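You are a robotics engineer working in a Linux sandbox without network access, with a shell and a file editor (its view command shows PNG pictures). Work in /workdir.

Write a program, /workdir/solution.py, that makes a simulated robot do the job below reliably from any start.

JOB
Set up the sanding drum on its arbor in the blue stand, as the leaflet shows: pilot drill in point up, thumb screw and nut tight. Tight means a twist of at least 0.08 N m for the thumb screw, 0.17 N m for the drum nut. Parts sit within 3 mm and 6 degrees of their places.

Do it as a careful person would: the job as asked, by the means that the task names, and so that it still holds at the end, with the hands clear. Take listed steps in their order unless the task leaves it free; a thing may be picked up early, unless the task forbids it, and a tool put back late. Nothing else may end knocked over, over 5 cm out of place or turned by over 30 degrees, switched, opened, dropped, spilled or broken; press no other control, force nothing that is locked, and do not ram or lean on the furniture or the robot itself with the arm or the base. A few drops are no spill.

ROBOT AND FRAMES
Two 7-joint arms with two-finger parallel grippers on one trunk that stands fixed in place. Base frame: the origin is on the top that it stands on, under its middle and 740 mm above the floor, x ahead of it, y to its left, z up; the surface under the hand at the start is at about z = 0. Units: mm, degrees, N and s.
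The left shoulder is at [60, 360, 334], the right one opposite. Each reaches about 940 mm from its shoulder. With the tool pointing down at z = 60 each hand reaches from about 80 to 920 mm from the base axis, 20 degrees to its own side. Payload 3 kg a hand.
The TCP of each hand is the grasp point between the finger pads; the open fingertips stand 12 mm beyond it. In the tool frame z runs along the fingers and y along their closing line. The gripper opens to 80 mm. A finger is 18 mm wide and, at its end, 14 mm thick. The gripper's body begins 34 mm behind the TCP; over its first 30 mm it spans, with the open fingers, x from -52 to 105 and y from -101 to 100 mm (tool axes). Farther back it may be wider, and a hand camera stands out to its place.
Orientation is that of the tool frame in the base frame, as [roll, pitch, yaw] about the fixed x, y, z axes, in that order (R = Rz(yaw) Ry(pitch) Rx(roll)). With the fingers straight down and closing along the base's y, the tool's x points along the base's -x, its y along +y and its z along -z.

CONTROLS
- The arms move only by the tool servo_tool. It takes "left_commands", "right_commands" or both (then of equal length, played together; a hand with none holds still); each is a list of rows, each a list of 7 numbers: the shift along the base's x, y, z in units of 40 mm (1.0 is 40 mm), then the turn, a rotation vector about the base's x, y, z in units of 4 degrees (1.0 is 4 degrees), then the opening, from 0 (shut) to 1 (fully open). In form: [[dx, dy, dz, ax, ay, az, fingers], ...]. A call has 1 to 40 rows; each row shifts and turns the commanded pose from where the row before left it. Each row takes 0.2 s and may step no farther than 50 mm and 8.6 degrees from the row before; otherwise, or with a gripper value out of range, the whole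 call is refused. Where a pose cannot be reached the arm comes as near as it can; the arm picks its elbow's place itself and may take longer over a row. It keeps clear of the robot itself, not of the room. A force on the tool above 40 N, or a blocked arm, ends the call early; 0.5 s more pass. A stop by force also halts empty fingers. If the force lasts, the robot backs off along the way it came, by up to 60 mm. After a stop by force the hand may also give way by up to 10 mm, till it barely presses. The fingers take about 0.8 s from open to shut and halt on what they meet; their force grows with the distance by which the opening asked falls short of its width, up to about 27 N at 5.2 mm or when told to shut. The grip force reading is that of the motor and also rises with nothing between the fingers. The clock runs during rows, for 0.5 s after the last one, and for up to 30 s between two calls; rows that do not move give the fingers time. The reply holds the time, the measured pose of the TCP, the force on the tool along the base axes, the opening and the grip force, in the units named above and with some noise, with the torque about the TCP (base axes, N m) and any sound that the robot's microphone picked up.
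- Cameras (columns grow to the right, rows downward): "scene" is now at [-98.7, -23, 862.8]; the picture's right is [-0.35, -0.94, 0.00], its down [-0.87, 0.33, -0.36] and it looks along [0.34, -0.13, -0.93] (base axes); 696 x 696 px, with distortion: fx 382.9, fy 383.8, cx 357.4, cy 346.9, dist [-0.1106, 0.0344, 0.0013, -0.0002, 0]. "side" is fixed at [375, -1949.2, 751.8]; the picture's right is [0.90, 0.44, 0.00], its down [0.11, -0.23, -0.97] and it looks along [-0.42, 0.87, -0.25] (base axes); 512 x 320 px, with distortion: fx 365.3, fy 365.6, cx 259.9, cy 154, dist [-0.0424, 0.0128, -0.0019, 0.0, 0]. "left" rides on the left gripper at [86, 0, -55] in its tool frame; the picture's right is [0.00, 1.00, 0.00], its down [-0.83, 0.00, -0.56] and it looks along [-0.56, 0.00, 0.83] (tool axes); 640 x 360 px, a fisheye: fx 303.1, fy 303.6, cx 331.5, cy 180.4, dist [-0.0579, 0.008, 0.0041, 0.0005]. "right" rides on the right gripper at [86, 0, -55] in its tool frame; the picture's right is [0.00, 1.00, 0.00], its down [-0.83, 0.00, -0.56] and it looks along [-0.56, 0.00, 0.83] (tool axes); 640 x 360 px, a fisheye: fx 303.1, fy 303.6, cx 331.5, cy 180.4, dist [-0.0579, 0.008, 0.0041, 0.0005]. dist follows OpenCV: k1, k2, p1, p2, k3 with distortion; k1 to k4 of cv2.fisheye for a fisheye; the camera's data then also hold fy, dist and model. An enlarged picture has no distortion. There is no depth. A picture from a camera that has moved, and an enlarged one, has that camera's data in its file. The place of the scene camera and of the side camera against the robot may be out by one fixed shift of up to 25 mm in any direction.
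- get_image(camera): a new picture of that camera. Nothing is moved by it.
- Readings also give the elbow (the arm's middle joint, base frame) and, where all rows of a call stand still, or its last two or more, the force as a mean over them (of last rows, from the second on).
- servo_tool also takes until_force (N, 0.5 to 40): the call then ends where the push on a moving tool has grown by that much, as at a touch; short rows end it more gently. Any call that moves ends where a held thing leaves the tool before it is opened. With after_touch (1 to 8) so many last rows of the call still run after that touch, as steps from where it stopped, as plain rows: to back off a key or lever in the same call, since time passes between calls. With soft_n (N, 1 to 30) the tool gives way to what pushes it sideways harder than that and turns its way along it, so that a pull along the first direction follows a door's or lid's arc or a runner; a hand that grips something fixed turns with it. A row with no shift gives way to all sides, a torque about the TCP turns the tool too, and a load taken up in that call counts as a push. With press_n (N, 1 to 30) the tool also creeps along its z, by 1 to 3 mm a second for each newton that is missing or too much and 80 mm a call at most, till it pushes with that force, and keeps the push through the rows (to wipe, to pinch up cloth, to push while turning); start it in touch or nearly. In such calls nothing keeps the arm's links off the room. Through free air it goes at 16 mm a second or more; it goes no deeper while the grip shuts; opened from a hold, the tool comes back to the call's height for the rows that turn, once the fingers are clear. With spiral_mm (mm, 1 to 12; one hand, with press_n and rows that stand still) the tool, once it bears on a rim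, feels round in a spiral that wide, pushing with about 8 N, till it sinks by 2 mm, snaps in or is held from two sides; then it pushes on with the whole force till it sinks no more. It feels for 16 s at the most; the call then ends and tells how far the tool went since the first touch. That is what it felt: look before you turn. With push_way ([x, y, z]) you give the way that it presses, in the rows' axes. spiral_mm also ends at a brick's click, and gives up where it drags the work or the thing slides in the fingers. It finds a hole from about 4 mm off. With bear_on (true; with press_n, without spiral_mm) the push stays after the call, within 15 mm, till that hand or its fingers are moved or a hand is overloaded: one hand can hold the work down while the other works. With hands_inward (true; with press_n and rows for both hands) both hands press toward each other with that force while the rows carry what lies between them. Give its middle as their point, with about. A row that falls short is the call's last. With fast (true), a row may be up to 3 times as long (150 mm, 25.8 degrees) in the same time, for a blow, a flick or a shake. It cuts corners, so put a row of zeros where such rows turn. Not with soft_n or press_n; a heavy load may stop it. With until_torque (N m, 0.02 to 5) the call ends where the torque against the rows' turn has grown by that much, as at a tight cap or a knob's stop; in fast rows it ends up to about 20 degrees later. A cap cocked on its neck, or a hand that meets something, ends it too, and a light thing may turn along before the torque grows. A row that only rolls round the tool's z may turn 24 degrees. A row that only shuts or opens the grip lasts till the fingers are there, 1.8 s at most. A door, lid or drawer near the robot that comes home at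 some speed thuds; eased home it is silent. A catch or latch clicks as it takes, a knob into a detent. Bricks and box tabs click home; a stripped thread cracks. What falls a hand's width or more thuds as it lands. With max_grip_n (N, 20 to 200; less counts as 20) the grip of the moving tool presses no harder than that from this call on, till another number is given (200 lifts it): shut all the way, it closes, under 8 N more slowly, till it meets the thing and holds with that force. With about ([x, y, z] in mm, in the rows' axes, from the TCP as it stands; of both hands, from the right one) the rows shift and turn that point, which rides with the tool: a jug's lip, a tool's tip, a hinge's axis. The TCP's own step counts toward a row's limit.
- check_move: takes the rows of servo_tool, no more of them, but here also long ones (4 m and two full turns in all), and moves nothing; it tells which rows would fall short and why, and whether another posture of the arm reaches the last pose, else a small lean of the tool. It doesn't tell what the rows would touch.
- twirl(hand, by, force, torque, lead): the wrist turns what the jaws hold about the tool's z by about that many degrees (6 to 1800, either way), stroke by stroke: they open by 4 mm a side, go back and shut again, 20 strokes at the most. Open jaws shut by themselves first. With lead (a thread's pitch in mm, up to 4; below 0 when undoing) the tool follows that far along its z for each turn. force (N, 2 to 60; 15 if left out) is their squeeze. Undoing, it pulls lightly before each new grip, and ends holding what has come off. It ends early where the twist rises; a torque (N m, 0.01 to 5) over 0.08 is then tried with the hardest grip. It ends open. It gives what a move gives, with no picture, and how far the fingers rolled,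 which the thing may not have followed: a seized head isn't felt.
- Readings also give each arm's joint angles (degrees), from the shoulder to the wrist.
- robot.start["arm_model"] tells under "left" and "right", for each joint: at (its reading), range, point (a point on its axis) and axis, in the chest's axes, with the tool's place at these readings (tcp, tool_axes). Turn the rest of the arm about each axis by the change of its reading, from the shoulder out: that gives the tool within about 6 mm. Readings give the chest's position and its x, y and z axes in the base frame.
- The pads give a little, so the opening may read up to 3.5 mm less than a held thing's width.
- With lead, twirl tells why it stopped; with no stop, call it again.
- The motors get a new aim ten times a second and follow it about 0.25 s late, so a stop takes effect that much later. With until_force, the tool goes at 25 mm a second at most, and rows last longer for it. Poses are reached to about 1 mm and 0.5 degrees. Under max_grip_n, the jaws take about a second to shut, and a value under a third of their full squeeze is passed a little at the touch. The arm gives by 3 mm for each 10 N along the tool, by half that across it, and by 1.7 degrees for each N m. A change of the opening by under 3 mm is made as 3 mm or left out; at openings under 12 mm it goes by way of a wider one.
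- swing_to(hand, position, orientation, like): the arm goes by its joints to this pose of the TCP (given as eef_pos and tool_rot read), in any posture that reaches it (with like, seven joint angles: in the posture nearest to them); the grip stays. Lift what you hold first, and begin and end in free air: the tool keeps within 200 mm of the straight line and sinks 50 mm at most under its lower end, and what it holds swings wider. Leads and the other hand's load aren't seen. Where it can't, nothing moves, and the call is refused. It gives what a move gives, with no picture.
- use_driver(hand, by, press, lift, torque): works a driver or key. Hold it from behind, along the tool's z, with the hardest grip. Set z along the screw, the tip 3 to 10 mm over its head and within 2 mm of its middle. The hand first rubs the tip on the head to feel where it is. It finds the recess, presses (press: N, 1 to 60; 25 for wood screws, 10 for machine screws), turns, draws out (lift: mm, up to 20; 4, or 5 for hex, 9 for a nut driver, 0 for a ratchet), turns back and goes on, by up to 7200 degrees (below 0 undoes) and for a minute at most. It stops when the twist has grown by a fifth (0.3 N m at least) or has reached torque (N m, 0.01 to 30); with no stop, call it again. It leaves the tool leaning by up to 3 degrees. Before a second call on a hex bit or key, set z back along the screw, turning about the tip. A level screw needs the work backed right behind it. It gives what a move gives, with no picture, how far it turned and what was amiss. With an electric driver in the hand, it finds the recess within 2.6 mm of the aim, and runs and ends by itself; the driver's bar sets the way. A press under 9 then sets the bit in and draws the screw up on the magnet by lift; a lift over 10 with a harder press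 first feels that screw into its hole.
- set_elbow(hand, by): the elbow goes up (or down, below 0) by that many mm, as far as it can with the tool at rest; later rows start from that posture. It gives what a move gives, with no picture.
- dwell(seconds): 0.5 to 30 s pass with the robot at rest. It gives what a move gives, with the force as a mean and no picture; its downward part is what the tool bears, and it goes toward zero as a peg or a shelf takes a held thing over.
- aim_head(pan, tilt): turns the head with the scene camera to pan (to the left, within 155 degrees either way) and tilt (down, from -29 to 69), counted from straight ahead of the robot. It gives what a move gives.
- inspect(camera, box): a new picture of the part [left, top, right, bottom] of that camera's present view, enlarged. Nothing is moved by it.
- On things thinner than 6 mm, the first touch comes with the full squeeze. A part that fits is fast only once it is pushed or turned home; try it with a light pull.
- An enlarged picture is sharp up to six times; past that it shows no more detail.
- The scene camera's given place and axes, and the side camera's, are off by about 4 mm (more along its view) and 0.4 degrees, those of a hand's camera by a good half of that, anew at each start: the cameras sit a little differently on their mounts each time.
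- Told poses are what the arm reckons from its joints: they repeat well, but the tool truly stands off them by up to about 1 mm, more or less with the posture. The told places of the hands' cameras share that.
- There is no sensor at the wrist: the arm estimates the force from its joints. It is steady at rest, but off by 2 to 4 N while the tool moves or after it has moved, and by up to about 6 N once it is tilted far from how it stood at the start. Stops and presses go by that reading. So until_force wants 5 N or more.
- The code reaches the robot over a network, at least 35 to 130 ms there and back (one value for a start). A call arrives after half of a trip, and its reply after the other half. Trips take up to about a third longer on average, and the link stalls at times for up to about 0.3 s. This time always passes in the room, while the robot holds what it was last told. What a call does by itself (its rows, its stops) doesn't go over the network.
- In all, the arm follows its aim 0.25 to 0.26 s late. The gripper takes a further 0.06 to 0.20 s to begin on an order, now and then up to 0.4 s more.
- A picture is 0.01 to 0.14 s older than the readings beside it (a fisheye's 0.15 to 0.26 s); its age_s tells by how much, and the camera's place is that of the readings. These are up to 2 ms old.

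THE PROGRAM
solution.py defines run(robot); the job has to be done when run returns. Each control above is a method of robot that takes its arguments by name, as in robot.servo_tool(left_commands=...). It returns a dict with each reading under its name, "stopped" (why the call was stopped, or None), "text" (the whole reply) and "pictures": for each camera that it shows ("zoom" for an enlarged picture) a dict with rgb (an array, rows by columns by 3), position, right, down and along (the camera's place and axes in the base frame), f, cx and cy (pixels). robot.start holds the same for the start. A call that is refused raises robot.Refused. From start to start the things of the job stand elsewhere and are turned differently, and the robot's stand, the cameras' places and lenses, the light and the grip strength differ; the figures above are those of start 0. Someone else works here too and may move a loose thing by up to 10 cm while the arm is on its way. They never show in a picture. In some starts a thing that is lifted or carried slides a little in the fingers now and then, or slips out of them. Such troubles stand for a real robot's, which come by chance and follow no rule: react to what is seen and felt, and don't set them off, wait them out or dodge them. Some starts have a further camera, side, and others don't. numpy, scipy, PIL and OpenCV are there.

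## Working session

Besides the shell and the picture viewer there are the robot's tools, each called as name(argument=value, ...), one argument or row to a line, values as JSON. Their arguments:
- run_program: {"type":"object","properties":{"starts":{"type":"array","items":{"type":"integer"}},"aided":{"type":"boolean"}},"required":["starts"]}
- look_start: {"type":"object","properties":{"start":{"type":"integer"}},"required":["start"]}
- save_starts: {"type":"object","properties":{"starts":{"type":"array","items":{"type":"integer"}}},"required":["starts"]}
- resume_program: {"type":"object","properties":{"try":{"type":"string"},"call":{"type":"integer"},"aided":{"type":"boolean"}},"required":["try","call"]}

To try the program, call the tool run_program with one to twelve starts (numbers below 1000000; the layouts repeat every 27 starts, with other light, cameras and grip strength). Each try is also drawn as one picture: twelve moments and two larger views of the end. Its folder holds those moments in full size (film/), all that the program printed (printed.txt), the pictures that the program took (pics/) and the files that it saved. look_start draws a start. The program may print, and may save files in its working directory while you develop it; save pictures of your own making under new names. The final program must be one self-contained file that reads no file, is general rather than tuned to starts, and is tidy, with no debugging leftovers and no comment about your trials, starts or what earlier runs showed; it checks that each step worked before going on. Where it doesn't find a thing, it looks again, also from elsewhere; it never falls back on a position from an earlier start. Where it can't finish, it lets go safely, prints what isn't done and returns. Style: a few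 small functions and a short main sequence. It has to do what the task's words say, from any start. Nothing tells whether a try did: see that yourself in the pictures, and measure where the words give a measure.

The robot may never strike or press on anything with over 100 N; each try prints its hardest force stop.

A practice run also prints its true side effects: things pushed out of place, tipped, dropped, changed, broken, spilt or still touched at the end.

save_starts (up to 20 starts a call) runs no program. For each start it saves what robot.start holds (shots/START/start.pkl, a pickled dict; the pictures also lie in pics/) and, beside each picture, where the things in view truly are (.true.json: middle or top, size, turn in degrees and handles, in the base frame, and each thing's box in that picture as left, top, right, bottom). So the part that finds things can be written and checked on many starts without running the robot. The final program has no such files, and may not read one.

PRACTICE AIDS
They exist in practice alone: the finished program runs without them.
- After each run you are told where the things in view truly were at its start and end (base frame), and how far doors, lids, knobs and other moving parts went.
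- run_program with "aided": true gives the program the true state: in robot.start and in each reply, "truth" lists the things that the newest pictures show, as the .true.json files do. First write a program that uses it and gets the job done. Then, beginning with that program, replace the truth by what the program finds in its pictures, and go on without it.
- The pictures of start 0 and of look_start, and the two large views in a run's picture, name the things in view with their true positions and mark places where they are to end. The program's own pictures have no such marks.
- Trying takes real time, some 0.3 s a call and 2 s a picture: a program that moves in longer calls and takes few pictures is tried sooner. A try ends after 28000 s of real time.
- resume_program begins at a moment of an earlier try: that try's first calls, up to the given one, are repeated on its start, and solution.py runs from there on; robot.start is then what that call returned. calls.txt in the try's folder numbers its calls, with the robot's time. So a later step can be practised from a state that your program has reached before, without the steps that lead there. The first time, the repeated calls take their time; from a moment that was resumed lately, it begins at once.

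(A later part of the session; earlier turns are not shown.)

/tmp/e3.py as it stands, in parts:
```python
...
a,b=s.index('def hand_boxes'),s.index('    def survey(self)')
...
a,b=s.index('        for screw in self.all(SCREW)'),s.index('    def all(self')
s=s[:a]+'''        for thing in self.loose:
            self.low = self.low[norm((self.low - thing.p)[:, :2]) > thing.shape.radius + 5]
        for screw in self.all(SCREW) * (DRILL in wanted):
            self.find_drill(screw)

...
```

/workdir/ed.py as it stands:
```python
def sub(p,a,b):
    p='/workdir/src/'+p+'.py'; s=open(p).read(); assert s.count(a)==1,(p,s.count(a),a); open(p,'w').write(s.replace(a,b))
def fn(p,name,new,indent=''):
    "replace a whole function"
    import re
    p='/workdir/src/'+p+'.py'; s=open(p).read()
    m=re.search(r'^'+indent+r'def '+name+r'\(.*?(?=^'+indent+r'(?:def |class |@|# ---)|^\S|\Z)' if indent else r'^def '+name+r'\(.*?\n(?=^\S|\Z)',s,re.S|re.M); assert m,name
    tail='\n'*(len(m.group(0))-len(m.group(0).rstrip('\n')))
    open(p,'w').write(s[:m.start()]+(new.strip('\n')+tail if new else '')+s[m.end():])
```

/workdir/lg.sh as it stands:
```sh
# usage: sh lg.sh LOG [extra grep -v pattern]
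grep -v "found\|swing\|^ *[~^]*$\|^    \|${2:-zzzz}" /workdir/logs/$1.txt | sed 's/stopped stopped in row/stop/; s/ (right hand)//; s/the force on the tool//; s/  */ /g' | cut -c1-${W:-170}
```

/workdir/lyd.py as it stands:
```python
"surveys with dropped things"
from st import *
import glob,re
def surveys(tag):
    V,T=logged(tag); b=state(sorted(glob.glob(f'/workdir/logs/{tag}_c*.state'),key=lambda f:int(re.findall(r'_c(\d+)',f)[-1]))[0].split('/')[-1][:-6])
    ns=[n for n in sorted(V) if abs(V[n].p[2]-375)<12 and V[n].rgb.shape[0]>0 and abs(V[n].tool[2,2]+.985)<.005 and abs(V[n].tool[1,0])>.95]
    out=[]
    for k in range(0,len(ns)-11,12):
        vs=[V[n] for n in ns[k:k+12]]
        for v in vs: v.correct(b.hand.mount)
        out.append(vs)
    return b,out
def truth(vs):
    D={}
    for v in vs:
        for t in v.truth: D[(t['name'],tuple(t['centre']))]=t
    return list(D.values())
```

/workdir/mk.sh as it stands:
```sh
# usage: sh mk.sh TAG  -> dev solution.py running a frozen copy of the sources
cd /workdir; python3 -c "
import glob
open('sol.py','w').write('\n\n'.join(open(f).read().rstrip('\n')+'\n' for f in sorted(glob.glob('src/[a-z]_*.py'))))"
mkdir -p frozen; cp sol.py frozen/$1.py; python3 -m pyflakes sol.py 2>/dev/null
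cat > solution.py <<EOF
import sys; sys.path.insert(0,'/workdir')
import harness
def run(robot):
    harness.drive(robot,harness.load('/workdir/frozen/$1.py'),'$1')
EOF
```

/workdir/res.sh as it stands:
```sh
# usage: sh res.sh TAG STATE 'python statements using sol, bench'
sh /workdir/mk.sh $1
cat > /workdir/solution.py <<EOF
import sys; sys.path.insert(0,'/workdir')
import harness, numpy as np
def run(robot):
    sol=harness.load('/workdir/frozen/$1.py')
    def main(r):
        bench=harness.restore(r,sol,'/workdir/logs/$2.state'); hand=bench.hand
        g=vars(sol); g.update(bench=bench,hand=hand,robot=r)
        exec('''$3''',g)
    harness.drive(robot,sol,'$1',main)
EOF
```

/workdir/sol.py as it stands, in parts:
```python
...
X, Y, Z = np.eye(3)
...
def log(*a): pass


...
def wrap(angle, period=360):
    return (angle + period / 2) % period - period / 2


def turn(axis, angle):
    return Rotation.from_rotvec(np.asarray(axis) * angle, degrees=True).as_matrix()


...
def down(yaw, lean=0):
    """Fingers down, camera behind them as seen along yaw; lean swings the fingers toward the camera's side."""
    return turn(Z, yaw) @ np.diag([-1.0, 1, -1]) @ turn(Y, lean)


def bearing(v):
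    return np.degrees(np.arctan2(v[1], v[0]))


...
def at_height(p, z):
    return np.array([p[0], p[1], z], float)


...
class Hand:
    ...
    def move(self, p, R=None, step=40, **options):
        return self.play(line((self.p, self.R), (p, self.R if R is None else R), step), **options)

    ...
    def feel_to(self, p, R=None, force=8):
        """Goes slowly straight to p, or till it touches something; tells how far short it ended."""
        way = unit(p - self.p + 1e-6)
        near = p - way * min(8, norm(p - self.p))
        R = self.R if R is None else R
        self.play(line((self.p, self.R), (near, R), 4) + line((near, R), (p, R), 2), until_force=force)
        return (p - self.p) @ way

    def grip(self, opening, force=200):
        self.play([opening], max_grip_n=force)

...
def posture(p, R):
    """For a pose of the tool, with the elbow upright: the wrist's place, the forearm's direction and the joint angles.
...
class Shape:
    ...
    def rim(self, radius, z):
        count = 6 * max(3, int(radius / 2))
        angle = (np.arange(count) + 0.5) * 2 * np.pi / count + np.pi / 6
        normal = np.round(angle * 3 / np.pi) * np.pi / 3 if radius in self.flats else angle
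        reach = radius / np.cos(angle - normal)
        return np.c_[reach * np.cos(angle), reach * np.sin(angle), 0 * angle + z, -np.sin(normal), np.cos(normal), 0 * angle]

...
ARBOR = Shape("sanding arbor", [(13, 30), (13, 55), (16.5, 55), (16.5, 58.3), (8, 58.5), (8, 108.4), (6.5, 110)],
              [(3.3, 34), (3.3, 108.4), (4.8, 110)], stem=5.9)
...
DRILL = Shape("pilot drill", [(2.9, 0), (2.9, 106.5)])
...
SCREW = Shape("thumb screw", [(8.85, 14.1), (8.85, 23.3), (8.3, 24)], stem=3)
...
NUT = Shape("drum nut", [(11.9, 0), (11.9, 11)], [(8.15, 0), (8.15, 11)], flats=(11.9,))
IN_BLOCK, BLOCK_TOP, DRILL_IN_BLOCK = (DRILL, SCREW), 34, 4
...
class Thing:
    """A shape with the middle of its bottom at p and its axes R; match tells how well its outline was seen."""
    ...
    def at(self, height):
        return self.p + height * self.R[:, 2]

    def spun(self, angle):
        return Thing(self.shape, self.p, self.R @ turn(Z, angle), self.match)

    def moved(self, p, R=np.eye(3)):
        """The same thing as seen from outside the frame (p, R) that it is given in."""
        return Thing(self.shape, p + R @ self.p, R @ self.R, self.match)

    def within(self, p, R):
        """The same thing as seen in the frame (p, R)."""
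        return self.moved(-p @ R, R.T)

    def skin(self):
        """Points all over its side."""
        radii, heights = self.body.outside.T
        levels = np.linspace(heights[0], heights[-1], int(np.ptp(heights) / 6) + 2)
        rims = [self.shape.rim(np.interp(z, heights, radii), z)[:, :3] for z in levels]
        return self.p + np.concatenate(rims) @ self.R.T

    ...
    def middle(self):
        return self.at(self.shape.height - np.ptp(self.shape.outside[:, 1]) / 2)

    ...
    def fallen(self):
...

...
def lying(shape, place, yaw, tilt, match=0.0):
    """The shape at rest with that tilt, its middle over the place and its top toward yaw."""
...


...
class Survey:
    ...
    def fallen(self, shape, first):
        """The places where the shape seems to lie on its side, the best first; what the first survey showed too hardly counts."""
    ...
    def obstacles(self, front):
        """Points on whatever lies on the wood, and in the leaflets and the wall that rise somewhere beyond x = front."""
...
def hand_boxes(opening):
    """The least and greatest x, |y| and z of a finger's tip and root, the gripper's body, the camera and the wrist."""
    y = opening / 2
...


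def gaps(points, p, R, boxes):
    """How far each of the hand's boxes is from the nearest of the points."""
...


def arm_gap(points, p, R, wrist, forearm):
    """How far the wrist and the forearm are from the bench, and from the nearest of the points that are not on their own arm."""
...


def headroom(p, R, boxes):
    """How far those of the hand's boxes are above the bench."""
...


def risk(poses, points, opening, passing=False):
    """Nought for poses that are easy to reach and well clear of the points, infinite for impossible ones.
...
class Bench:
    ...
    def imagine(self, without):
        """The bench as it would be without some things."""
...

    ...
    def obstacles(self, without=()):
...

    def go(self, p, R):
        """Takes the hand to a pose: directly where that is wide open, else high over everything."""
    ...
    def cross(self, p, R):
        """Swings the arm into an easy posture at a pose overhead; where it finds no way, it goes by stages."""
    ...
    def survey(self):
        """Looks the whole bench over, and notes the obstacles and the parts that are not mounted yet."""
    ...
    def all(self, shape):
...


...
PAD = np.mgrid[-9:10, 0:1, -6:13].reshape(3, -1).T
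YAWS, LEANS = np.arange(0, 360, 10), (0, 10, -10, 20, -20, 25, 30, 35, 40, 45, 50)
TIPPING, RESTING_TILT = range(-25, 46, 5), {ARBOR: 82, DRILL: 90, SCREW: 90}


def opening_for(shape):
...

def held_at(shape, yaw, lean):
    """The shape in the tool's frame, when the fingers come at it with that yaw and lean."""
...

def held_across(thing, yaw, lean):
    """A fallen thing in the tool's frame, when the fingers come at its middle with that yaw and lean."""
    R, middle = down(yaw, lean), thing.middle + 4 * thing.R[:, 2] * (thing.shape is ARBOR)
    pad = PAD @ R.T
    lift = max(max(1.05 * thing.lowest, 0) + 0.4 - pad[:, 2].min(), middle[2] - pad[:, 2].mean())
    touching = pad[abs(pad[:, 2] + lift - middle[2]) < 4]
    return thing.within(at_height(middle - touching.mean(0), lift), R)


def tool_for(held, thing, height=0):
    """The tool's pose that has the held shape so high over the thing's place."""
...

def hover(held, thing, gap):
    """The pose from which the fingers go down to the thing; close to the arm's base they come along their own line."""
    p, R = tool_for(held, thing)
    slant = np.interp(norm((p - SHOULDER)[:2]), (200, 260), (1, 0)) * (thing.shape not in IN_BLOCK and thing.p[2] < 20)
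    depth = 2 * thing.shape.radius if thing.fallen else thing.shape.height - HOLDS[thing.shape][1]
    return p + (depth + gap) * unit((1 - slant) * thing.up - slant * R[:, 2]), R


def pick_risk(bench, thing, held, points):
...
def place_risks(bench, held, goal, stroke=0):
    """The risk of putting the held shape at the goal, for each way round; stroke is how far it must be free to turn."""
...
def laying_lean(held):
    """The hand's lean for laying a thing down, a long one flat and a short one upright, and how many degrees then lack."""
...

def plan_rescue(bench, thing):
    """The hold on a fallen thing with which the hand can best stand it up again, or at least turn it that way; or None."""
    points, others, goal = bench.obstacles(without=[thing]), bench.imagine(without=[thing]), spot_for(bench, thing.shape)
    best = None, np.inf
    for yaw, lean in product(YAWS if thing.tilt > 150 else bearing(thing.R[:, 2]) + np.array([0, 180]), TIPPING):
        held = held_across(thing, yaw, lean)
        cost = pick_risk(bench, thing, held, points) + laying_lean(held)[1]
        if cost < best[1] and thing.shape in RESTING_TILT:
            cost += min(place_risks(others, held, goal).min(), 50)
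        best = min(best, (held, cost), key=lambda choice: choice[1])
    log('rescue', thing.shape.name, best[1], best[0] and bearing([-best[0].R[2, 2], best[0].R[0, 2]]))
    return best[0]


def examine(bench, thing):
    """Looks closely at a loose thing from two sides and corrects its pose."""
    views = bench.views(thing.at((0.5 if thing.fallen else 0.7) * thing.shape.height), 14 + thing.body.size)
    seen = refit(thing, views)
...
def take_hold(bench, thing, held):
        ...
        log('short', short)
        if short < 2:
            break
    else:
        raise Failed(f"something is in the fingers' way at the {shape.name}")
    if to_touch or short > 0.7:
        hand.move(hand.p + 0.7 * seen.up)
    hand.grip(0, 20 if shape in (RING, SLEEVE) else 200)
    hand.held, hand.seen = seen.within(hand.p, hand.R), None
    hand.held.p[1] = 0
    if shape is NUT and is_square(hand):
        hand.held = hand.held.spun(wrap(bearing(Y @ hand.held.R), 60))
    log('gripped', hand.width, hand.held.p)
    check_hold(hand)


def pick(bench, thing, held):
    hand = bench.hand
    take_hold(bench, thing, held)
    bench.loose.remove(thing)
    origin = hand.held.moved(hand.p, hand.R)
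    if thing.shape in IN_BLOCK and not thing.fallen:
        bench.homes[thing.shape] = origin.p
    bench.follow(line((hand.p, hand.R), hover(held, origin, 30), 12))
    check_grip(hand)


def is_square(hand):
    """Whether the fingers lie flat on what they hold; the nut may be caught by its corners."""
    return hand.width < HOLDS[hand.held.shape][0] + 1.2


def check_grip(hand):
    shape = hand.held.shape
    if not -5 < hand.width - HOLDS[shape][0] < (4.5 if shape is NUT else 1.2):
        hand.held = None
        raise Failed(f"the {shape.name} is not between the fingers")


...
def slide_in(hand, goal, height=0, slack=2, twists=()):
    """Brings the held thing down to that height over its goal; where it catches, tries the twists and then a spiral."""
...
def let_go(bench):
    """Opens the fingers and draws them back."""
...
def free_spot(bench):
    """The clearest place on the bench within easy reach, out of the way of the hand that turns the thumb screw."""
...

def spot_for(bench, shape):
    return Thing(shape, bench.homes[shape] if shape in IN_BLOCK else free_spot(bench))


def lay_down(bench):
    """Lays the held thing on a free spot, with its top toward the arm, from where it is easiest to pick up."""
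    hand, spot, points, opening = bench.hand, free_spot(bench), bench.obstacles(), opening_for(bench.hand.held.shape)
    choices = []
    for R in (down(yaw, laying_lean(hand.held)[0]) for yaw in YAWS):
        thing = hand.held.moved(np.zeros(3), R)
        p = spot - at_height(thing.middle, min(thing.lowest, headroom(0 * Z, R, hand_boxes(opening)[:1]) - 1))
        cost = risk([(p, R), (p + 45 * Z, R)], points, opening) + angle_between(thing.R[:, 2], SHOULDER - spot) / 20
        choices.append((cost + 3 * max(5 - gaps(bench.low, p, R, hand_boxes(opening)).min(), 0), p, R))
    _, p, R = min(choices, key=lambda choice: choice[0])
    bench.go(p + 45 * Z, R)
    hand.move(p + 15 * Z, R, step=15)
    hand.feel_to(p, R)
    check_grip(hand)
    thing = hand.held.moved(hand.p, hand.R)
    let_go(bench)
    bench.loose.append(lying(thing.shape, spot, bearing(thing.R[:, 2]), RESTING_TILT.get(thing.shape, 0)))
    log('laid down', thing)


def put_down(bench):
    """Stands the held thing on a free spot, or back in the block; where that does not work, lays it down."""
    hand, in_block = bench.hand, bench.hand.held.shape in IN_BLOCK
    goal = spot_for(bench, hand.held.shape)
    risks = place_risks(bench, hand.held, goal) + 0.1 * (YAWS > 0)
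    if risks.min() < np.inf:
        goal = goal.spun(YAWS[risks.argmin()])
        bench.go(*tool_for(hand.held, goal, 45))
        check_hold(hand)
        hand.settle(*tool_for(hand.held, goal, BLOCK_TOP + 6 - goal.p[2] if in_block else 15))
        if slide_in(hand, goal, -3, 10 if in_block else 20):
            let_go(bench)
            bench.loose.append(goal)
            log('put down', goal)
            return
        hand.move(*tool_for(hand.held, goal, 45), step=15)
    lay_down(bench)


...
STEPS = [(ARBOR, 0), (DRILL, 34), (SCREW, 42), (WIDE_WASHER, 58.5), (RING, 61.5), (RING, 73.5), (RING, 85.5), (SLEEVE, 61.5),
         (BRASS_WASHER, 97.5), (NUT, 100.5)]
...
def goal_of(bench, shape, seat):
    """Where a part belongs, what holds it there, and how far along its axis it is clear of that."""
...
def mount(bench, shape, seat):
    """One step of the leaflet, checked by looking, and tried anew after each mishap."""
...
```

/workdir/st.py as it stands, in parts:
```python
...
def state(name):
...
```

```bash
cd /workdir && cat > /tmp/e.py <<'EOF'
from ed import *
sub('e_handling','''    R, middle = down(yaw, lean), thing.middle + 4 * thing.R[:, 2] * (thing.shape is ARBOR)''','''    R, middle = down(yaw, lean), thing.middle + at_height(4 * thing.R[:, 2], 0) * (thing.shape in (ARBOR, SCREW))''')
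fn('e_handling','spot_for','''
def spot_for(bench, shape):
    """Just over the place where a part can be put down."""
    return Thing(shape, 4 * Z + (bench.homes[shape] if shape in IN_BLOCK else free_spot(bench)))
''')
sub('e_handling','''        if slide_in(hand, goal, -3, 10 if in_block else 20):
            let_go(bench)
            bench.loose.append(goal)''','''        if slide_in(hand, goal, -7, 10 if in_block else 20):
            let_go(bench)
            bench.loose.append(goal.moved(-4 * Z))''')
sub('e_handling','if in_block else 15))','if in_block else 11))')
EOF
PYTHONPATH=. python3 /tmp/e.py; cat > /tmp/t.py <<'EOF'
import sys; sys.path.insert(0,'/workdir')
from lyd import *
import sol
rng=np.random.default_rng(int(sys.argv[1])); res={}
C=[]
sol.log=lambda *a:C.append(a) if a[0]=='rescue' else 0
for name in sys.argv[2:]:
    name=sorted(glob.glob(f'/workdir/logs/{name}_c*.state'),key=lambda f:int(re.findall(r'_c(\d+)',f)[-1]))[0].split('/')[-1][:-6]
    b=state(name); b.homes={t.shape:t.p for t in b.loose if t.shape in IN_BLOCK}
    for sh,tilts in ((ARBOR,[82]),(DRILL,[90]),(SCREW,[90,66,180])):
        c=b.all(sh)[0].p; b.loose=[t for t in b.loose if t.shape is not sh]; P=b.obstacles(); tree=cKDTree(np.r_[P[P[:,2]<40],b.block][:,:2]); n=0
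        while n<9:
            u=rng.uniform()*(rng.uniform()<.5); t=lying(sh,at_height(c+(b.stand.p-c)*u+rng.normal(0,55,3),0),rng.uniform(0,360),tilts[n%len(tilts)])
            if tree.query(t.skin()[:,:2])[0].min()<3 or (abs(t.skin()-b.stand.p)[:,:2]<[40,50]).all(1).any(): continue
            n+=1; b.loose.append(t); plan_rescue(b,t); b.loose.pop(); cost=C[-1][2]
            k='inf' if cost==np.inf else 'direct' if cost<50 else 'lay'
            res.setdefault((sh.name[-5:],round(t.tilt)),[]).append(k)
            if k=='inf': print(name[:5],sh.name[-5:],round(t.tilt),'rel stand',(t.middle-b.stand.p)[:2].round(),'abs',t.middle[:2].round(),round(bearing(t.R[:,2])),'gap',tree.query(t.skin()[:,:2])[0].min().round())
        b.mounted.append(goal_of(b,sh,dict(STEPS)[sh])[0])
for k,v in res.items(): print(k,{x:v.count(x) for x in set(v)})
EOF
(python3 /tmp/t.py 0 d2_0 d2_5 c3_3 > o1.txt 2>&1 &  sleep 2; python3 /tmp/t.py 1 c3_7 c3_13 c3_10 > o2.txt 2>&1; wait); cat o1.txt o2.txt | sed 's/  */ /g; s/\.\([] ]\)/\1/g; s/np.float64//g;s/array//g' | tr -d "'"
```

```text
d2_0_ arbor 82 rel stand [-91 -23] abs [ 264 -158] 1 gap 34.0
d2_0_ arbor 82 rel stand [65 0] abs [ 419 -134] -118 gap 32.0
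d2_0_ arbor 82 rel stand [-126 -31] abs [ 229 -165] -28 gap 26.0
d2_0_ arbor 82 rel stand [-25 110] abs [330 -24] -176 gap 7.0
d2_0_ arbor 82 rel stand [79 -1] abs [ 434 -136] -84 gap 46.0
d2_0_ drill 90 rel stand [-65 102] abs [290 -33] -167 gap 12.0
d2_0_ drill 90 rel stand [-112 186] abs [243 52] -110 gap 22.0
d2_0_ screw 90 rel stand [-97 176] abs [258 42] -82 gap 18.0
d2_0_ screw 66 rel stand [-15 145] abs [340 11] 139 gap 6.0
d2_5_ arbor 82 rel stand [-177 27] abs [ 178 -107] 136 gap 107.0
d2_5_ drill 90 rel stand [-60 90] abs [295 -44] 165 gap 27.0
d2_5_ drill 90 rel stand [-102 241] abs [254 107] 99 gap 21.0
d2_5_ drill 90 rel stand [62 74] abs [417 -61] 72 gap 32.0
d2_5_ screw 90 rel stand [ -3 247] abs [352 112] 93 gap 19.0
d2_5_ screw 90 rel stand [-87 107] abs [269 -28] -31 gap 15.0
d2_5_ screw 66 rel stand [ 18 108] abs [373 -27] -95 gap 40.0
c3_3_ arbor 82 rel stand [-72 -75] abs [ 283 -410] -33 gap 51.0
c3_3_ arbor 82 rel stand [ -51 -105] abs [ 304 -440] -134 gap 35.0
c3_3_ arbor 82 rel stand [ -22 -114] abs [ 334 -449] -162 gap 21.0
c3_3_ drill 90 rel stand [-111 186] abs [ 245 -149] 100 gap 30.0
c3_3_ drill 90 rel stand [-138 170] abs [ 217 -165] 58 gap 36.0
c3_3_ drill 90 rel stand [-63 36] abs [ 293 -299] -118 gap 42.0
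c3_3_ drill 90 rel stand [-90 108] abs [ 266 -226] -169 gap 5.0
c3_3_ drill 90 rel stand [-46 62] abs [ 310 -273] 174 gap 31.0
c3_3_ screw 66 rel stand [ 1 177] abs [ 357 -157] -88 gap 23.0
c3_3_ screw 90 rel stand [-77 1] abs [ 279 -334] 48 gap 44.0
c3_3_ screw 180 rel stand [-65 113] abs [ 290 -222] -107 gap 3.0
c3_3_ screw 90 rel stand [-74 68] abs [ 282 -266] -76 gap 38.0
c3_3_ screw 66 rel stand [-0 87] abs [ 355 -248] 55 gap 40.0
(arbor, 82) {inf: 9, direct: 10, lay: 8}
(drill, 90) {inf: 10, direct: 6, lay: 11}
(screw, 90) {inf: 5, lay: 4}
(screw, 66) {inf: 4, direct: 4, lay: 1}
(screw, 180) {inf: 1, lay: 8}
c3_7_ arbor 82 rel stand [70 21] abs [ 325 -163] 101 gap 38.0
c3_7_ arbor 82 rel stand [ 52 147] abs [307 -38] 76 gap 60.0
c3_7_ drill 90 rel stand [-133 59] abs [ 122 -125] 132 gap 66.0
c3_7_ drill 90 rel stand [-12 127] abs [243 -57] -152 gap 4.0
c3_7_ drill 90 rel stand [-111 135] abs [144 -50] 48 gap 5.0
c3_7_ drill 90 rel stand [-45 109] abs [210 -75] 10 gap 10.0
c3_7_ drill 90 rel stand [-176 110] abs [ 79 -74] -158 gap 41.0
c3_7_ drill 90 rel stand [-33 65] abs [ 222 -119] 52 gap 31.0
c3_7_ drill 90 rel stand [-124 196] abs [131 12] 122 gap 15.0
c3_7_ screw 90 rel stand [-57 64] abs [ 198 -121] 20 gap 52.0
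c3_7_ screw 90 rel stand [-93 79] abs [ 162 -106] 17 gap 42.0
c3_7_ screw 66 rel stand [-58 78] abs [ 197 -107] 96 gap 39.0
c3_7_ screw 90 rel stand [-121 118] abs [134 -67] -31 gap 44.0
c3_7_ screw 66 rel stand [-12 200] abs [243 16] -132 gap 8.0
c3_13 arbor 82 rel stand [-40 -71] abs [ 315 -406] -30 gap 12.0
c3_13 arbor 82 rel stand [25 95] abs [ 379 -240] -103 gap 41.0
c3_13 arbor 82 rel stand [83 -6] abs [ 437 -341] -117 gap 6.0
c3_13 arbor 82 rel stand [57 2] abs [ 412 -334] 91 gap 25.0
c3_13 arbor 82 rel stand [99 83] abs [ 454 -252] -104 gap 37.0
c3_13 drill 90 rel stand [-123 -8] abs [ 231 -343] -83 gap 13.0
c3_13 drill 90 rel stand [-25 71] abs [ 330 -264] 15 gap 12.0
c3_13 drill 90 rel stand [ 15 103] abs [ 370 -232] 170 gap 10.0
c3_13 drill 90 rel stand [105 53] abs [ 460 -282] 120 gap 18.0
c3_13 drill 90 rel stand [-59 108] abs [ 296 -227] 164 gap 11.0
c3_13 drill 90 rel stand [-127 195] abs [ 228 -141] -68 gap 34.0
c3_13 screw 90 rel stand [21 61] abs [ 376 -274] -87 gap 40.0
c3_13 screw 66 rel stand [-12 196] abs [ 343 -139] 91 gap 10.0
c3_13 screw 180 rel stand [-92 159] abs [ 262 -176] 23 gap 13.0
c3_13 screw 90 rel stand [-85 191] abs [ 270 -144] 91 gap 6.0
c3_13 screw 66 rel stand [-72 82] abs [ 283 -253] 131 gap 9.0
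c3_13 screw 90 rel stand [-106 194] abs [ 249 -142] 167 gap 16.0
c3_13 screw 66 rel stand [-121 123] abs [ 234 -212] 6 gap 29.0
c3_10 arbor 82 rel stand [-144 162] abs [111 76] -30 gap 36.0
c3_10 arbor 82 rel stand [-184 156] abs [71 71] -63 gap 32.0
c3_10 arbor 82 rel stand [-183 158] abs [71 72] -7 gap 18.0
c3_10 arbor 82 rel stand [-118 156] abs [136 70] 95 gap 30.0
c3_10 drill 90 rel stand [ -1 256] abs [253 170] -83 gap 24.0
c3_10 drill 90 rel stand [-128 132] abs [127 46] 7 gap 4.0
c3_10 screw 90 rel stand [-181 194] abs [ 73 108] -47 gap 67.0
c3_10 screw 66 rel stand [-104 241] abs [151 155] 62 gap 25.0
c3_10 screw 66 rel stand [13 68] abs [267 -18] -34 gap 37.0
c3_10 screw 90 rel stand [-3 61] abs [251 -25] -175 gap 35.0
(arbor, 82) {lay: 6, direct: 10, inf: 11}
(drill, 90) {lay: 8, direct: 4, inf: 15}
(screw, 90) {lay: 1, inf: 8}
(screw, 66) {direct: 2, inf: 7}
(screw, 180) {lay: 8, inf: 1}
```

```bash
cd /workdir && grep -n "opening_for" src/*.py | cut -c1-170
```

```text
src/e_handling.py:11:def opening_for(shape):
src/e_handling.py:49:    opening, above = opening_for(thing.shape), hover(held, thing, 42)
src/e_handling.py:69:                  opening_for(held.shape)) for yaw in YAWS]
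src/e_handling.py:131:    hand.opening = opening_for(shape)
src/e_handling.py:232:    hand.grip(opening_for(held.shape))
src/e_handling.py:254:    hand, spot, points, opening = bench.hand, free_spot(bench), bench.obstacles(), opening_for(bench.hand.held.shape)
src/f_steps.py:174:    hand.opening = opening_for(FINGERTIPS)
src/f_steps.py:215:            hand.grip(opening_for(shape) - 3)
src/f_steps.py:219:        hand.grip(opening_for(shape) - 3)
```

```bash
cd /workdir && cat > /tmp/e.py <<'EOF'
from ed import *
sub('b_shapes','''        levels = np.linspace(heights[0], heights[-1], int(np.ptp(heights) / 6) + 2)
        rims = [self.shape.rim(np.interp(z, heights, radii), z)[:, :3] for z in levels]
''','''        levels = np.linspace(heights[0], heights[-1], int(np.ptp(heights) / 6) + 2)
        rims = [self.shape.rim(np.interp(z, heights, radii), z)[:, :3] for z in (*levels, heights[radii.argmax()] + 0.01)]
''')
fn('e_handling','held_across','''
def held_across(thing, height, yaw, lean):
    """A fallen thing in the tool's frame, when the fingers come with that yaw and lean at the point so far up its axis."""
    R, point = down(yaw, lean), thing.at(height)
    pad = PAD @ R.T
    lift = max(max(1.05 * thing.lowest, 0) + 0.4 - pad[:, 2].min(), point[2] - pad[:, 2].mean())
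    touching = pad[abs(pad[:, 2] + lift - point[2]) < 5]
    return thing.within(at_height(point - touching.mean(0), lift), R)
''')
sub('e_handling','''def hover(held''','''def opening_over(thing, held):
    """The opening for going down on a thing, which may lie askew between the fingers if it has fallen."""
    if not thing.fallen:
        return opening_for(thing.shape)
    p, R = tool_for(held, thing)
    x, y, _ = ((thing.skin() - p) @ R).T
    return 2 * abs(y[abs(x) < 13]).max() + 9


def hover(held''')
sub('e_handling','opening, above = opening_for(thing.shape), hover','opening, above = opening_over(thing, held), hover')
sub('e_handling','''    hand.opening = opening_for(shape)
    bench.go(*hover(held, thing, 42))''','''    hand.opening = opening_over(thing, held)
    bench.go(*hover(held, thing, 42))''')
fn('e_handling','plan_rescue','''
def plan_rescue(bench, thing):
    """The hold on a fallen thing with which the hand can best stand it up again, or else take it into the open; or None."""
    shape, points, others = thing.shape, bench.obstacles(without=[thing]), bench.imagine(without=[thing])
    best, goal, skews = (None, np.inf), spot_for(bench, shape), range(0, 91, 10) if thing.tilt > 150 else range(0, 51, 10)
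    for skew, height, lean, side in product(skews, GRIP_POINTS.get(shape, [shape.height / 2]), TIPPING, (0, 180)):
        square = held_across(thing, height, bearing(thing.R[:, 2]) + side, lean)
        for sign in (1, -1):
            held = held_across(thing, height, bearing(thing.R[:, 2]) + side + sign * skew, lean)
            cost = laying_lean(held if thing.tilt > 150 else square)[1] + skew * (thing.tilt < 150) / 2
            cost += pick_risk(bench, thing, held, points) if cost < best[1] else 0
            if cost < best[1] and shape in RESTING_TILT:
                cost += 50 if skew and shape is SCREW else min(place_risks(others, square, goal).min(), 50)
            best = min(best, (held, cost), key=lambda choice: choice[1])
    log('rescue', shape.name, best[1], best[0] and bearing([-best[0].R[2, 2], best[0].R[0, 2]]), best[0] and best[0].R[1, 2], best[0] and best[0].p)
    return best[0]
''')
sub('e_handling','''TIPPING, RESTING_TILT = range(-25, 46, 5), {ARBOR: 82, DRILL: 90, SCREW: 90}
''','''
# For things that have fallen: the hand's leans, the tilt at which the long ones lie, and how far up their axes they may be held.
TIPPING = -25, -20, -10, 0, 10, 20, 30, 40, 45
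RESTING_TILT, GRIP_POINTS = {ARBOR: 82, DRILL: 90, SCREW: 90}, {ARBOR: (74, 95), DRILL: (60, 90, 20), SCREW: (22,)}
''')
sub('e_handling','''    hand.held, hand.seen = seen.within(hand.p, hand.R), None
    hand.held.p[1] = 0
''','''    hand.held, hand.seen = seen.within(hand.p, hand.R), None
    if seen.fallen and seen.tilt < 150:
        skew = wrap(bearing(hand.R[:, 1]) + 90 - bearing(seen.R[:, 2]), 180)
        hand.held = seen.moved(-hand.p).moved(hand.p, turn(Z, skew)).within(hand.p, hand.R)
    hand.held.p[1] = 0
''')
sub('e_handling','(4.5 if shape is NUT else 1.2)','(4.5 if shape in (NUT, SCREW) else 1.2)')
sub('e_handling','''    if risks.min() < np.inf:
        goal = goal.spun(YAWS[risks.argmin()])
        bench.go''','''    if risks.min() < np.inf and is_square(hand):
        goal = goal.spun(YAWS[risks.argmin()])
        bench.go''')
sub('e_handling','''the nut may be caught by its corners.''','''the nut or a fallen knob may be caught by its corners.''')
EOF
PYTHONPATH=. python3 /tmp/e.py; sed -i 's/if k==.inf.: print(name/if k=="inf": print(name/' /tmp/t.py; cp /tmp/t.py rnd2.py
time (python3 rnd2.py 0 d2_0 d2_5 c3_3 > o1.txt 2>&1 &  sleep 2; python3 rnd2.py 1 c3_7 c3_13 c3_10 > o2.txt 2>&1; wait); cat o1.txt o2.txt | sed 's/  */ /g; s/\.\([] ]\)/\1/g; s/np.float64//g;s/array//g' | tr -d "'"
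```

```text
d2_0_ screw 90 rel stand [-97 176] abs [258 42] -82 gap 18.0
c3_3_ drill 90 rel stand [-63 36] abs [ 293 -299] -118 gap 42.0
c3_3_ drill 90 rel stand [-90 108] abs [ 266 -226] -169 gap 5.0
c3_3_ drill 90 rel stand [-46 62] abs [ 310 -273] 174 gap 31.0
c3_3_ screw 66 rel stand [ 1 177] abs [ 357 -157] -88 gap 23.0
c3_3_ screw 90 rel stand [-77 1] abs [ 279 -334] 48 gap 44.0
c3_3_ screw 180 rel stand [-65 113] abs [ 290 -222] -107 gap 3.0
c3_3_ screw 90 rel stand [-74 68] abs [ 282 -266] -76 gap 38.0
(arbor, 82) {lay: 2, direct: 25}
(drill, 90) {lay: 4, inf: 3, direct: 20}
(screw, 90) {lay: 6, inf: 3}
(screw, 66) {lay: 4, inf: 1, direct: 4}
(screw, 180) {lay: 8, inf: 1}
c3_7_ screw 90 rel stand [-57 64] abs [ 198 -121] 20 gap 52.0
c3_7_ screw 90 rel stand [-93 79] abs [ 162 -106] 17 gap 42.0
c3_7_ screw 66 rel stand [-58 78] abs [ 197 -107] 96 gap 39.0
c3_7_ screw 180 rel stand [-10 78] abs [ 245 -107] 154 gap 42.0
c3_13 arbor 82 rel stand [-40 -71] abs [ 315 -406] -30 gap 12.0
c3_13 drill 90 rel stand [-123 -8] abs [ 231 -343] -83 gap 13.0
c3_13 screw 66 rel stand [-12 196] abs [ 343 -139] 91 gap 10.0
c3_13 screw 180 rel stand [-92 159] abs [ 262 -176] 23 gap 13.0
c3_13 screw 90 rel stand [-85 191] abs [ 270 -144] 91 gap 6.0
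c3_13 screw 66 rel stand [-72 82] abs [ 283 -253] 131 gap 9.0
c3_13 screw 66 rel stand [-121 123] abs [ 234 -212] 6 gap 29.0
c3_13 screw 180 rel stand [-12 96] abs [ 343 -239] 75 gap 26.0
c3_10 screw 90 rel stand [-9 68] abs [246 -17] 26 gap 42.0
(arbor, 82) {lay: 3, inf: 1, direct: 23}
(drill, 90) {lay: 9, inf: 1, direct: 17}
(screw, 90) {lay: 5, inf: 4}
(screw, 66) {lay: 3, inf: 4, direct: 2}
(screw, 180) {lay: 6, inf: 3}
real	5m9.856s
user	10m8.917s
sys	0m0.181s
```

```bash
cd /workdir && cat > /tmp/e.py <<'EOF'
from ed import *
sub('e_handling','skews = (None, np.inf), spot_for(bench, shape), range(0, 91, 10) if thing.tilt > 150 else range(0, 51, 10)','skews = (None, np.inf), spot_for(bench, shape), range(0, 91 if shape is SCREW else 51, 10)')
sub('e_handling','SCREW: (22,)}','SCREW: (23, 12)}')
sub('e_handling','''    if seen.fallen and seen.tilt < 150:
        skew = wrap(bearing(hand.R[:, 1]) + 90 - bearing(seen.R[:, 2]), 180)
        hand.held = seen.moved(-hand.p).moved(hand.p, turn(Z, skew)).within(hand.p, hand.R)
    hand.held.p[1] = 0
    if shape is NUT and is_square(hand):
        hand.held = hand.held.spun(wrap(bearing(Y @ hand.held.R), 60))
''','''    if is_square(hand):
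        hand.held = squared(hand.held, Z @ hand.R * (50 < seen.tilt < 150 and seen.fallen))
''')
sub('e_handling','''def pick(bench, thing, held):''','''def squared(held, vertical):
    """The held thing as flat pads leave it: midway between them, turned about that axis to lie along them, the nut by its flats."""
    held = held.moved(np.zeros(3), turn(vertical, -wrap(bearing([np.cross(Y, vertical) @ held.R[:, 2], held.R[1, 2]]), 180)))
    held.p[1] = 0
    return held.spun(wrap(bearing(Y @ held.R), 60) * (held.shape is NUT))


def pick(bench, thing, held):''')
sub('e_handling','''< (4.5 if shape in (NUT, SCREW) else 1.2):''','''< {NUT: 4.5, SCREW: 9}.get(shape, 1.2):''')
EOF
PYTHONPATH=. python3 /tmp/e.py; cat > /tmp/t.py <<'EOF'
import sys; sys.path.insert(0,'/workdir')
from lyd import *
import sol
t=lying(DRILL,np.array([300,0,0.]),30,84)
for side in (0,180):
  for sk in (40,-40):
    h=held_across(t,60,30+side+sk,20); p,R=tool_for(h,t); q=squared(h,Z@R); print(h.R[:,2],q.R[:,2],q.at(60),held_across(t,60,30+side,20).R[:,2],held_across(t,60,30+side,20).at(60))
h=held_at(NUT,20,10); print(squared(h,0*Z).R)
def slack(P,p,R,o):
    B=hand_boxes(o); g=gaps(P,p,R,B)+[8,8,0,0,0]; w,f,j=posture(p,R); r=np.r_[g,headroom(p,R,B[2:])+5,arm_gap(P,p,R,w,f)]
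    return min(r.min()-8.5,(170.5-j[3])*3,j[3]-48,j[5]-8,140-abs(j[4]),(145-abs(j[6]+45))),r.round(1).tolist(),np.round(j[3:]).astype(int).tolist()
b=state('d2_0_c43'); b.homes={t.shape:t.p for t in b.loose if t.shape in IN_BLOCK}; b.loose=[t for t in b.loose if t.shape not in(ARBOR,DRILL,SCREW)]
goal=spot_for(b,SCREW); P=b.obstacles(); sol.log=lambda *a:print(*a)
for tilt in (90,66):
  t=lying(SCREW,free_spot(b),200,tilt)
  for lean in (-25,-20,-10,0):
    held=held_across(t,23,20,lean); n=(place_risks(b,held,goal)<99).sum()
    print(tilt,lean,n,max(slack(P,*tool_for(held,goal.spun(y)),29) for y in YAWS),pick_risk(b,t,held,P))
EOF
python3 /tmp/t.py | sed 's/np.float64//g'
```

```text
[-0.68 -0.64 -0.36] [-0.9  -0.   -0.44] [-0.68 -0.    5.71] [-0.9  -0.   -0.44] [-0.3  -0.    5.85]
[-0.68  0.64 -0.36] [-0.9  -0.   -0.44] [-0.68 -0.    5.71] [-0.9  -0.   -0.44] [-0.3  -0.    5.85]
[0.75 0.64 0.16] [0.97 0.   0.24] [-0.68  0.    5.71] [0.97 0.   0.24] [-0.3   0.    5.85]
[ 0.75 -0.64  0.16] [ 0.97 -0.    0.24] [-0.68 -0.    5.71] [0.97 0.   0.24] [-0.3   0.    5.85]
[[-0.85 -0.49  0.17]
 [-0.5   0.87  0.  ]
 [-0.15 -0.09 -0.98]]
90 -25 8 ((3.285743581970003), [11.8, 19.2, 11.8, 13.9, 42.9, 26.6, 86.1], [92, 10, 102, 7]) inf
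90 -20 1 ((3.6543565536776708), [12.2, 18.4, 13.5, 26.8, 39.7, 21.2, 95.7], [158, -11, 71, 0]) inf
90 -10 1 ((2.451549373376288), [12.9, 15.1, 14.9, 21.9, 35.7, 11.0, 87.6], [156, -29, 86, 3]) 0.0
90 0 0 ((-6.499911820334631), [14.0, 12.1, 10.4, 17.4, 35.6, 2.0, 56.1], [154, -33, 101, 7]) 0.0
66 -25 30 ((2.2111803090628026), [10.7, 25.9, 29.5, 15.1, 62.4, 54.0, 169.8], [119, -18, 74, -16]) inf
66 -20 29 ((2.099526557291666), [10.6, 24.1, 32.1, 38.8, 15.2, 47.9, 138.0], [152, 120, 17, 44]) 6.162539158077426
66 -10 11 ((2.9135479910907236), [11.4, 21.3, 27.1, 36.8, 27.0, 36.1, 93.8], [116, 35, 78, 19]) 0.0
66 0 7 ((2.743577757735462), [11.2, 18.2, 11.7, 29.2, 12.4, 24.8, 52.3], [104, 30, 93, 16]) 0.0
```

```bash
cd /workdir && cat > /tmp/e.py <<'EOF'
from ed import *
sub('e_handling','{ARBOR: 82, DRILL: 90, SCREW: 90}','{ARBOR: 82, DRILL: 90, SCREW: 66}')
fn('e_handling','lay_down','''
def lay_down(bench):
    """Lays the held thing on a free spot, turned so that it is easy to pick up and stand up again."""
    hand, shape, spot, points = bench.hand, bench.hand.held.shape, free_spot(bench), bench.obstacles()
    choices, boxes = [], hand_boxes(opening_for(shape))
    for R in (down(yaw, laying_lean(hand.held)[0]) for yaw in YAWS):
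        thing = hand.held.moved(np.zeros(3), R)
        p = spot - at_height(thing.middle, min(thing.lowest, headroom(0 * Z, R, boxes[:1]) - 1))
        thing = lying(shape, spot, bearing(thing.R[:, 2]), RESTING_TILT.get(shape, 0))
        cost = risk([(p, R), (p + 45 * Z, R)], points, opening_for(shape)) + 3 * max(5 - gaps(bench.low, p, R, boxes).min(), 0)
        if thing.fallen:
            again = held_across(thing, GRIP_POINTS[shape][0], bearing(thing.R[:, 2]) + 180, TIPPING[0])
            cost += min(pick_risk(bench, thing, again, points), 20)
        choices.append((cost, p, R, thing))
    _, p, R, thing = min(choices, key=lambda choice: choice[0])
    bench.go(p + 45 * Z, R)
    hand.move(p + 15 * Z, R, step=15)
    hand.feel_to(p, R)
    check_grip(hand)
    let_go(bench)
    bench.loose.append(thing)
    log('laid down', thing)
''')
sub('e_handling','''    hand.grip(opening_for(held.shape))
    hand.held = None''','''    hand.grip(max(opening_for(held.shape), hand.width + 8))
    hand.held = None''')
EOF
PYTHONPATH=. python3 /tmp/e.py; cat > rsc.sh <<'EOF'
# usage: sh rsc.sh TAG LAYOUT NSTEPS : resume driver for the d2 drop experiments
sh /workdir/res.sh $1 d2_$2_c43 "bench.homes={t.shape:t.p for t in bench.loose if t.shape in IN_BLOCK}; hand.opening=50; bench.survey()
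for shape,seat in STEPS[:$3]: mount(bench,shape,seat)"
EOF
sh rsc.sh f1 5 3; ls runs | tail -8; grep -n "" runs/042_start5/calls.txt | sed -n '162,165p' | cut -c1-120
```

```text
041_start7
042_start0
042_start12
042_start15
042_start2
042_start5
042_start8
043_start0
162:162 272.5 s servo_tool
163:163 275.1 s dwell
164:164 276.1 s servo_tool
165:165 281.5 s swing_to
```

resume_program(
  try="042_start5",
  call=163,
  aided=true,
)

```text
start 5: the program ran to its end; ended at 1032 s after 347 calls; force stops 0; side effects: none; picture: runs/044_start5/film.png
truly, at the start (base frame, mm): sanding arbor middle [148.0, 57.0, 55.0], turned -18.0 degrees; pilot drill middle [305.0, 60.0, 59.0], turned 90.0 degrees; wide washer middle [432.0, 137.0, 14.0], turned 97.0 degrees; rubber ring middle [480.0, -93.0, 6.0], turned -51.0 degrees; rubber ring middle [333.0, -344.0, 6.0], turned -149.0 degrees; rubber ring middle [401.0, -378.0, 6.0], turned 25.0 degrees; sanding sleeve middle [490.0, -186.0, 18.0], turned -8.0 degrees; brass washer middle [398.0, -241.0, 2.0], turned -85.0 degrees; thumb screw middle [305.0, 10.0, 34.0], turned 90.0 degrees; drum nut middle [344.0, -267.0, 6.0], turned -74.0 degrees; spur plate middle [442.0, 290.0, 14.0], turned -90.0 degrees; leaflet middle [639.0, -135.0, 133.0], turned -90.0 degrees; inner plate middle [355.0, 290.0, 14.0], turned -90.0 degrees; lock collar middle [465.0, 417.0, 6.0], turned 90.0 degrees; inner plate middle [280.0, 290.0, 14.0], turned -90.0 degrees
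truly, at the end (base frame, mm): sanding arbor middle [355.0, -135.0, 110.0], turned -91.0 degrees; pilot drill middle [356.0, -135.0, 144.0], turned -44.0 degrees; wide washer middle [432.0, 137.0, 14.0], turned 97.0 degrees; rubber ring middle [480.0, -93.0, 6.0], turned -51.0 degrees; rubber ring middle [333.0, -344.0, 6.0], turned -149.0 degrees; rubber ring middle [212.0, 141.0, 6.0], turned 74.0 degrees; sanding sleeve middle [483.0, -302.0, 23.0], turned -7.0 degrees; brass washer middle [398.0, -241.0, 2.0], turned -85.0 degrees; thumb screw middle [355.0, -151.0, 97.0], turned 179.0 degrees; drum nut middle [490.0, -331.0, 6.0], turned -50.0 degrees; leaflet middle [639.0, -135.0, 133.0], turned -90.0 degrees; pin link middle [265.0, 760.0, 29.0], turned -90.0 degrees; chain roller middle [250.0, 621.0, 13.0], turned 90.0 degrees
/workdir/logs/f1_x169
```

```bash
cd /workdir && W=170 sh lg.sh f1_5 'stroke' | head -90
```

```text
grep: /workdir/logs/f1_5.txt: No such file or directory
```

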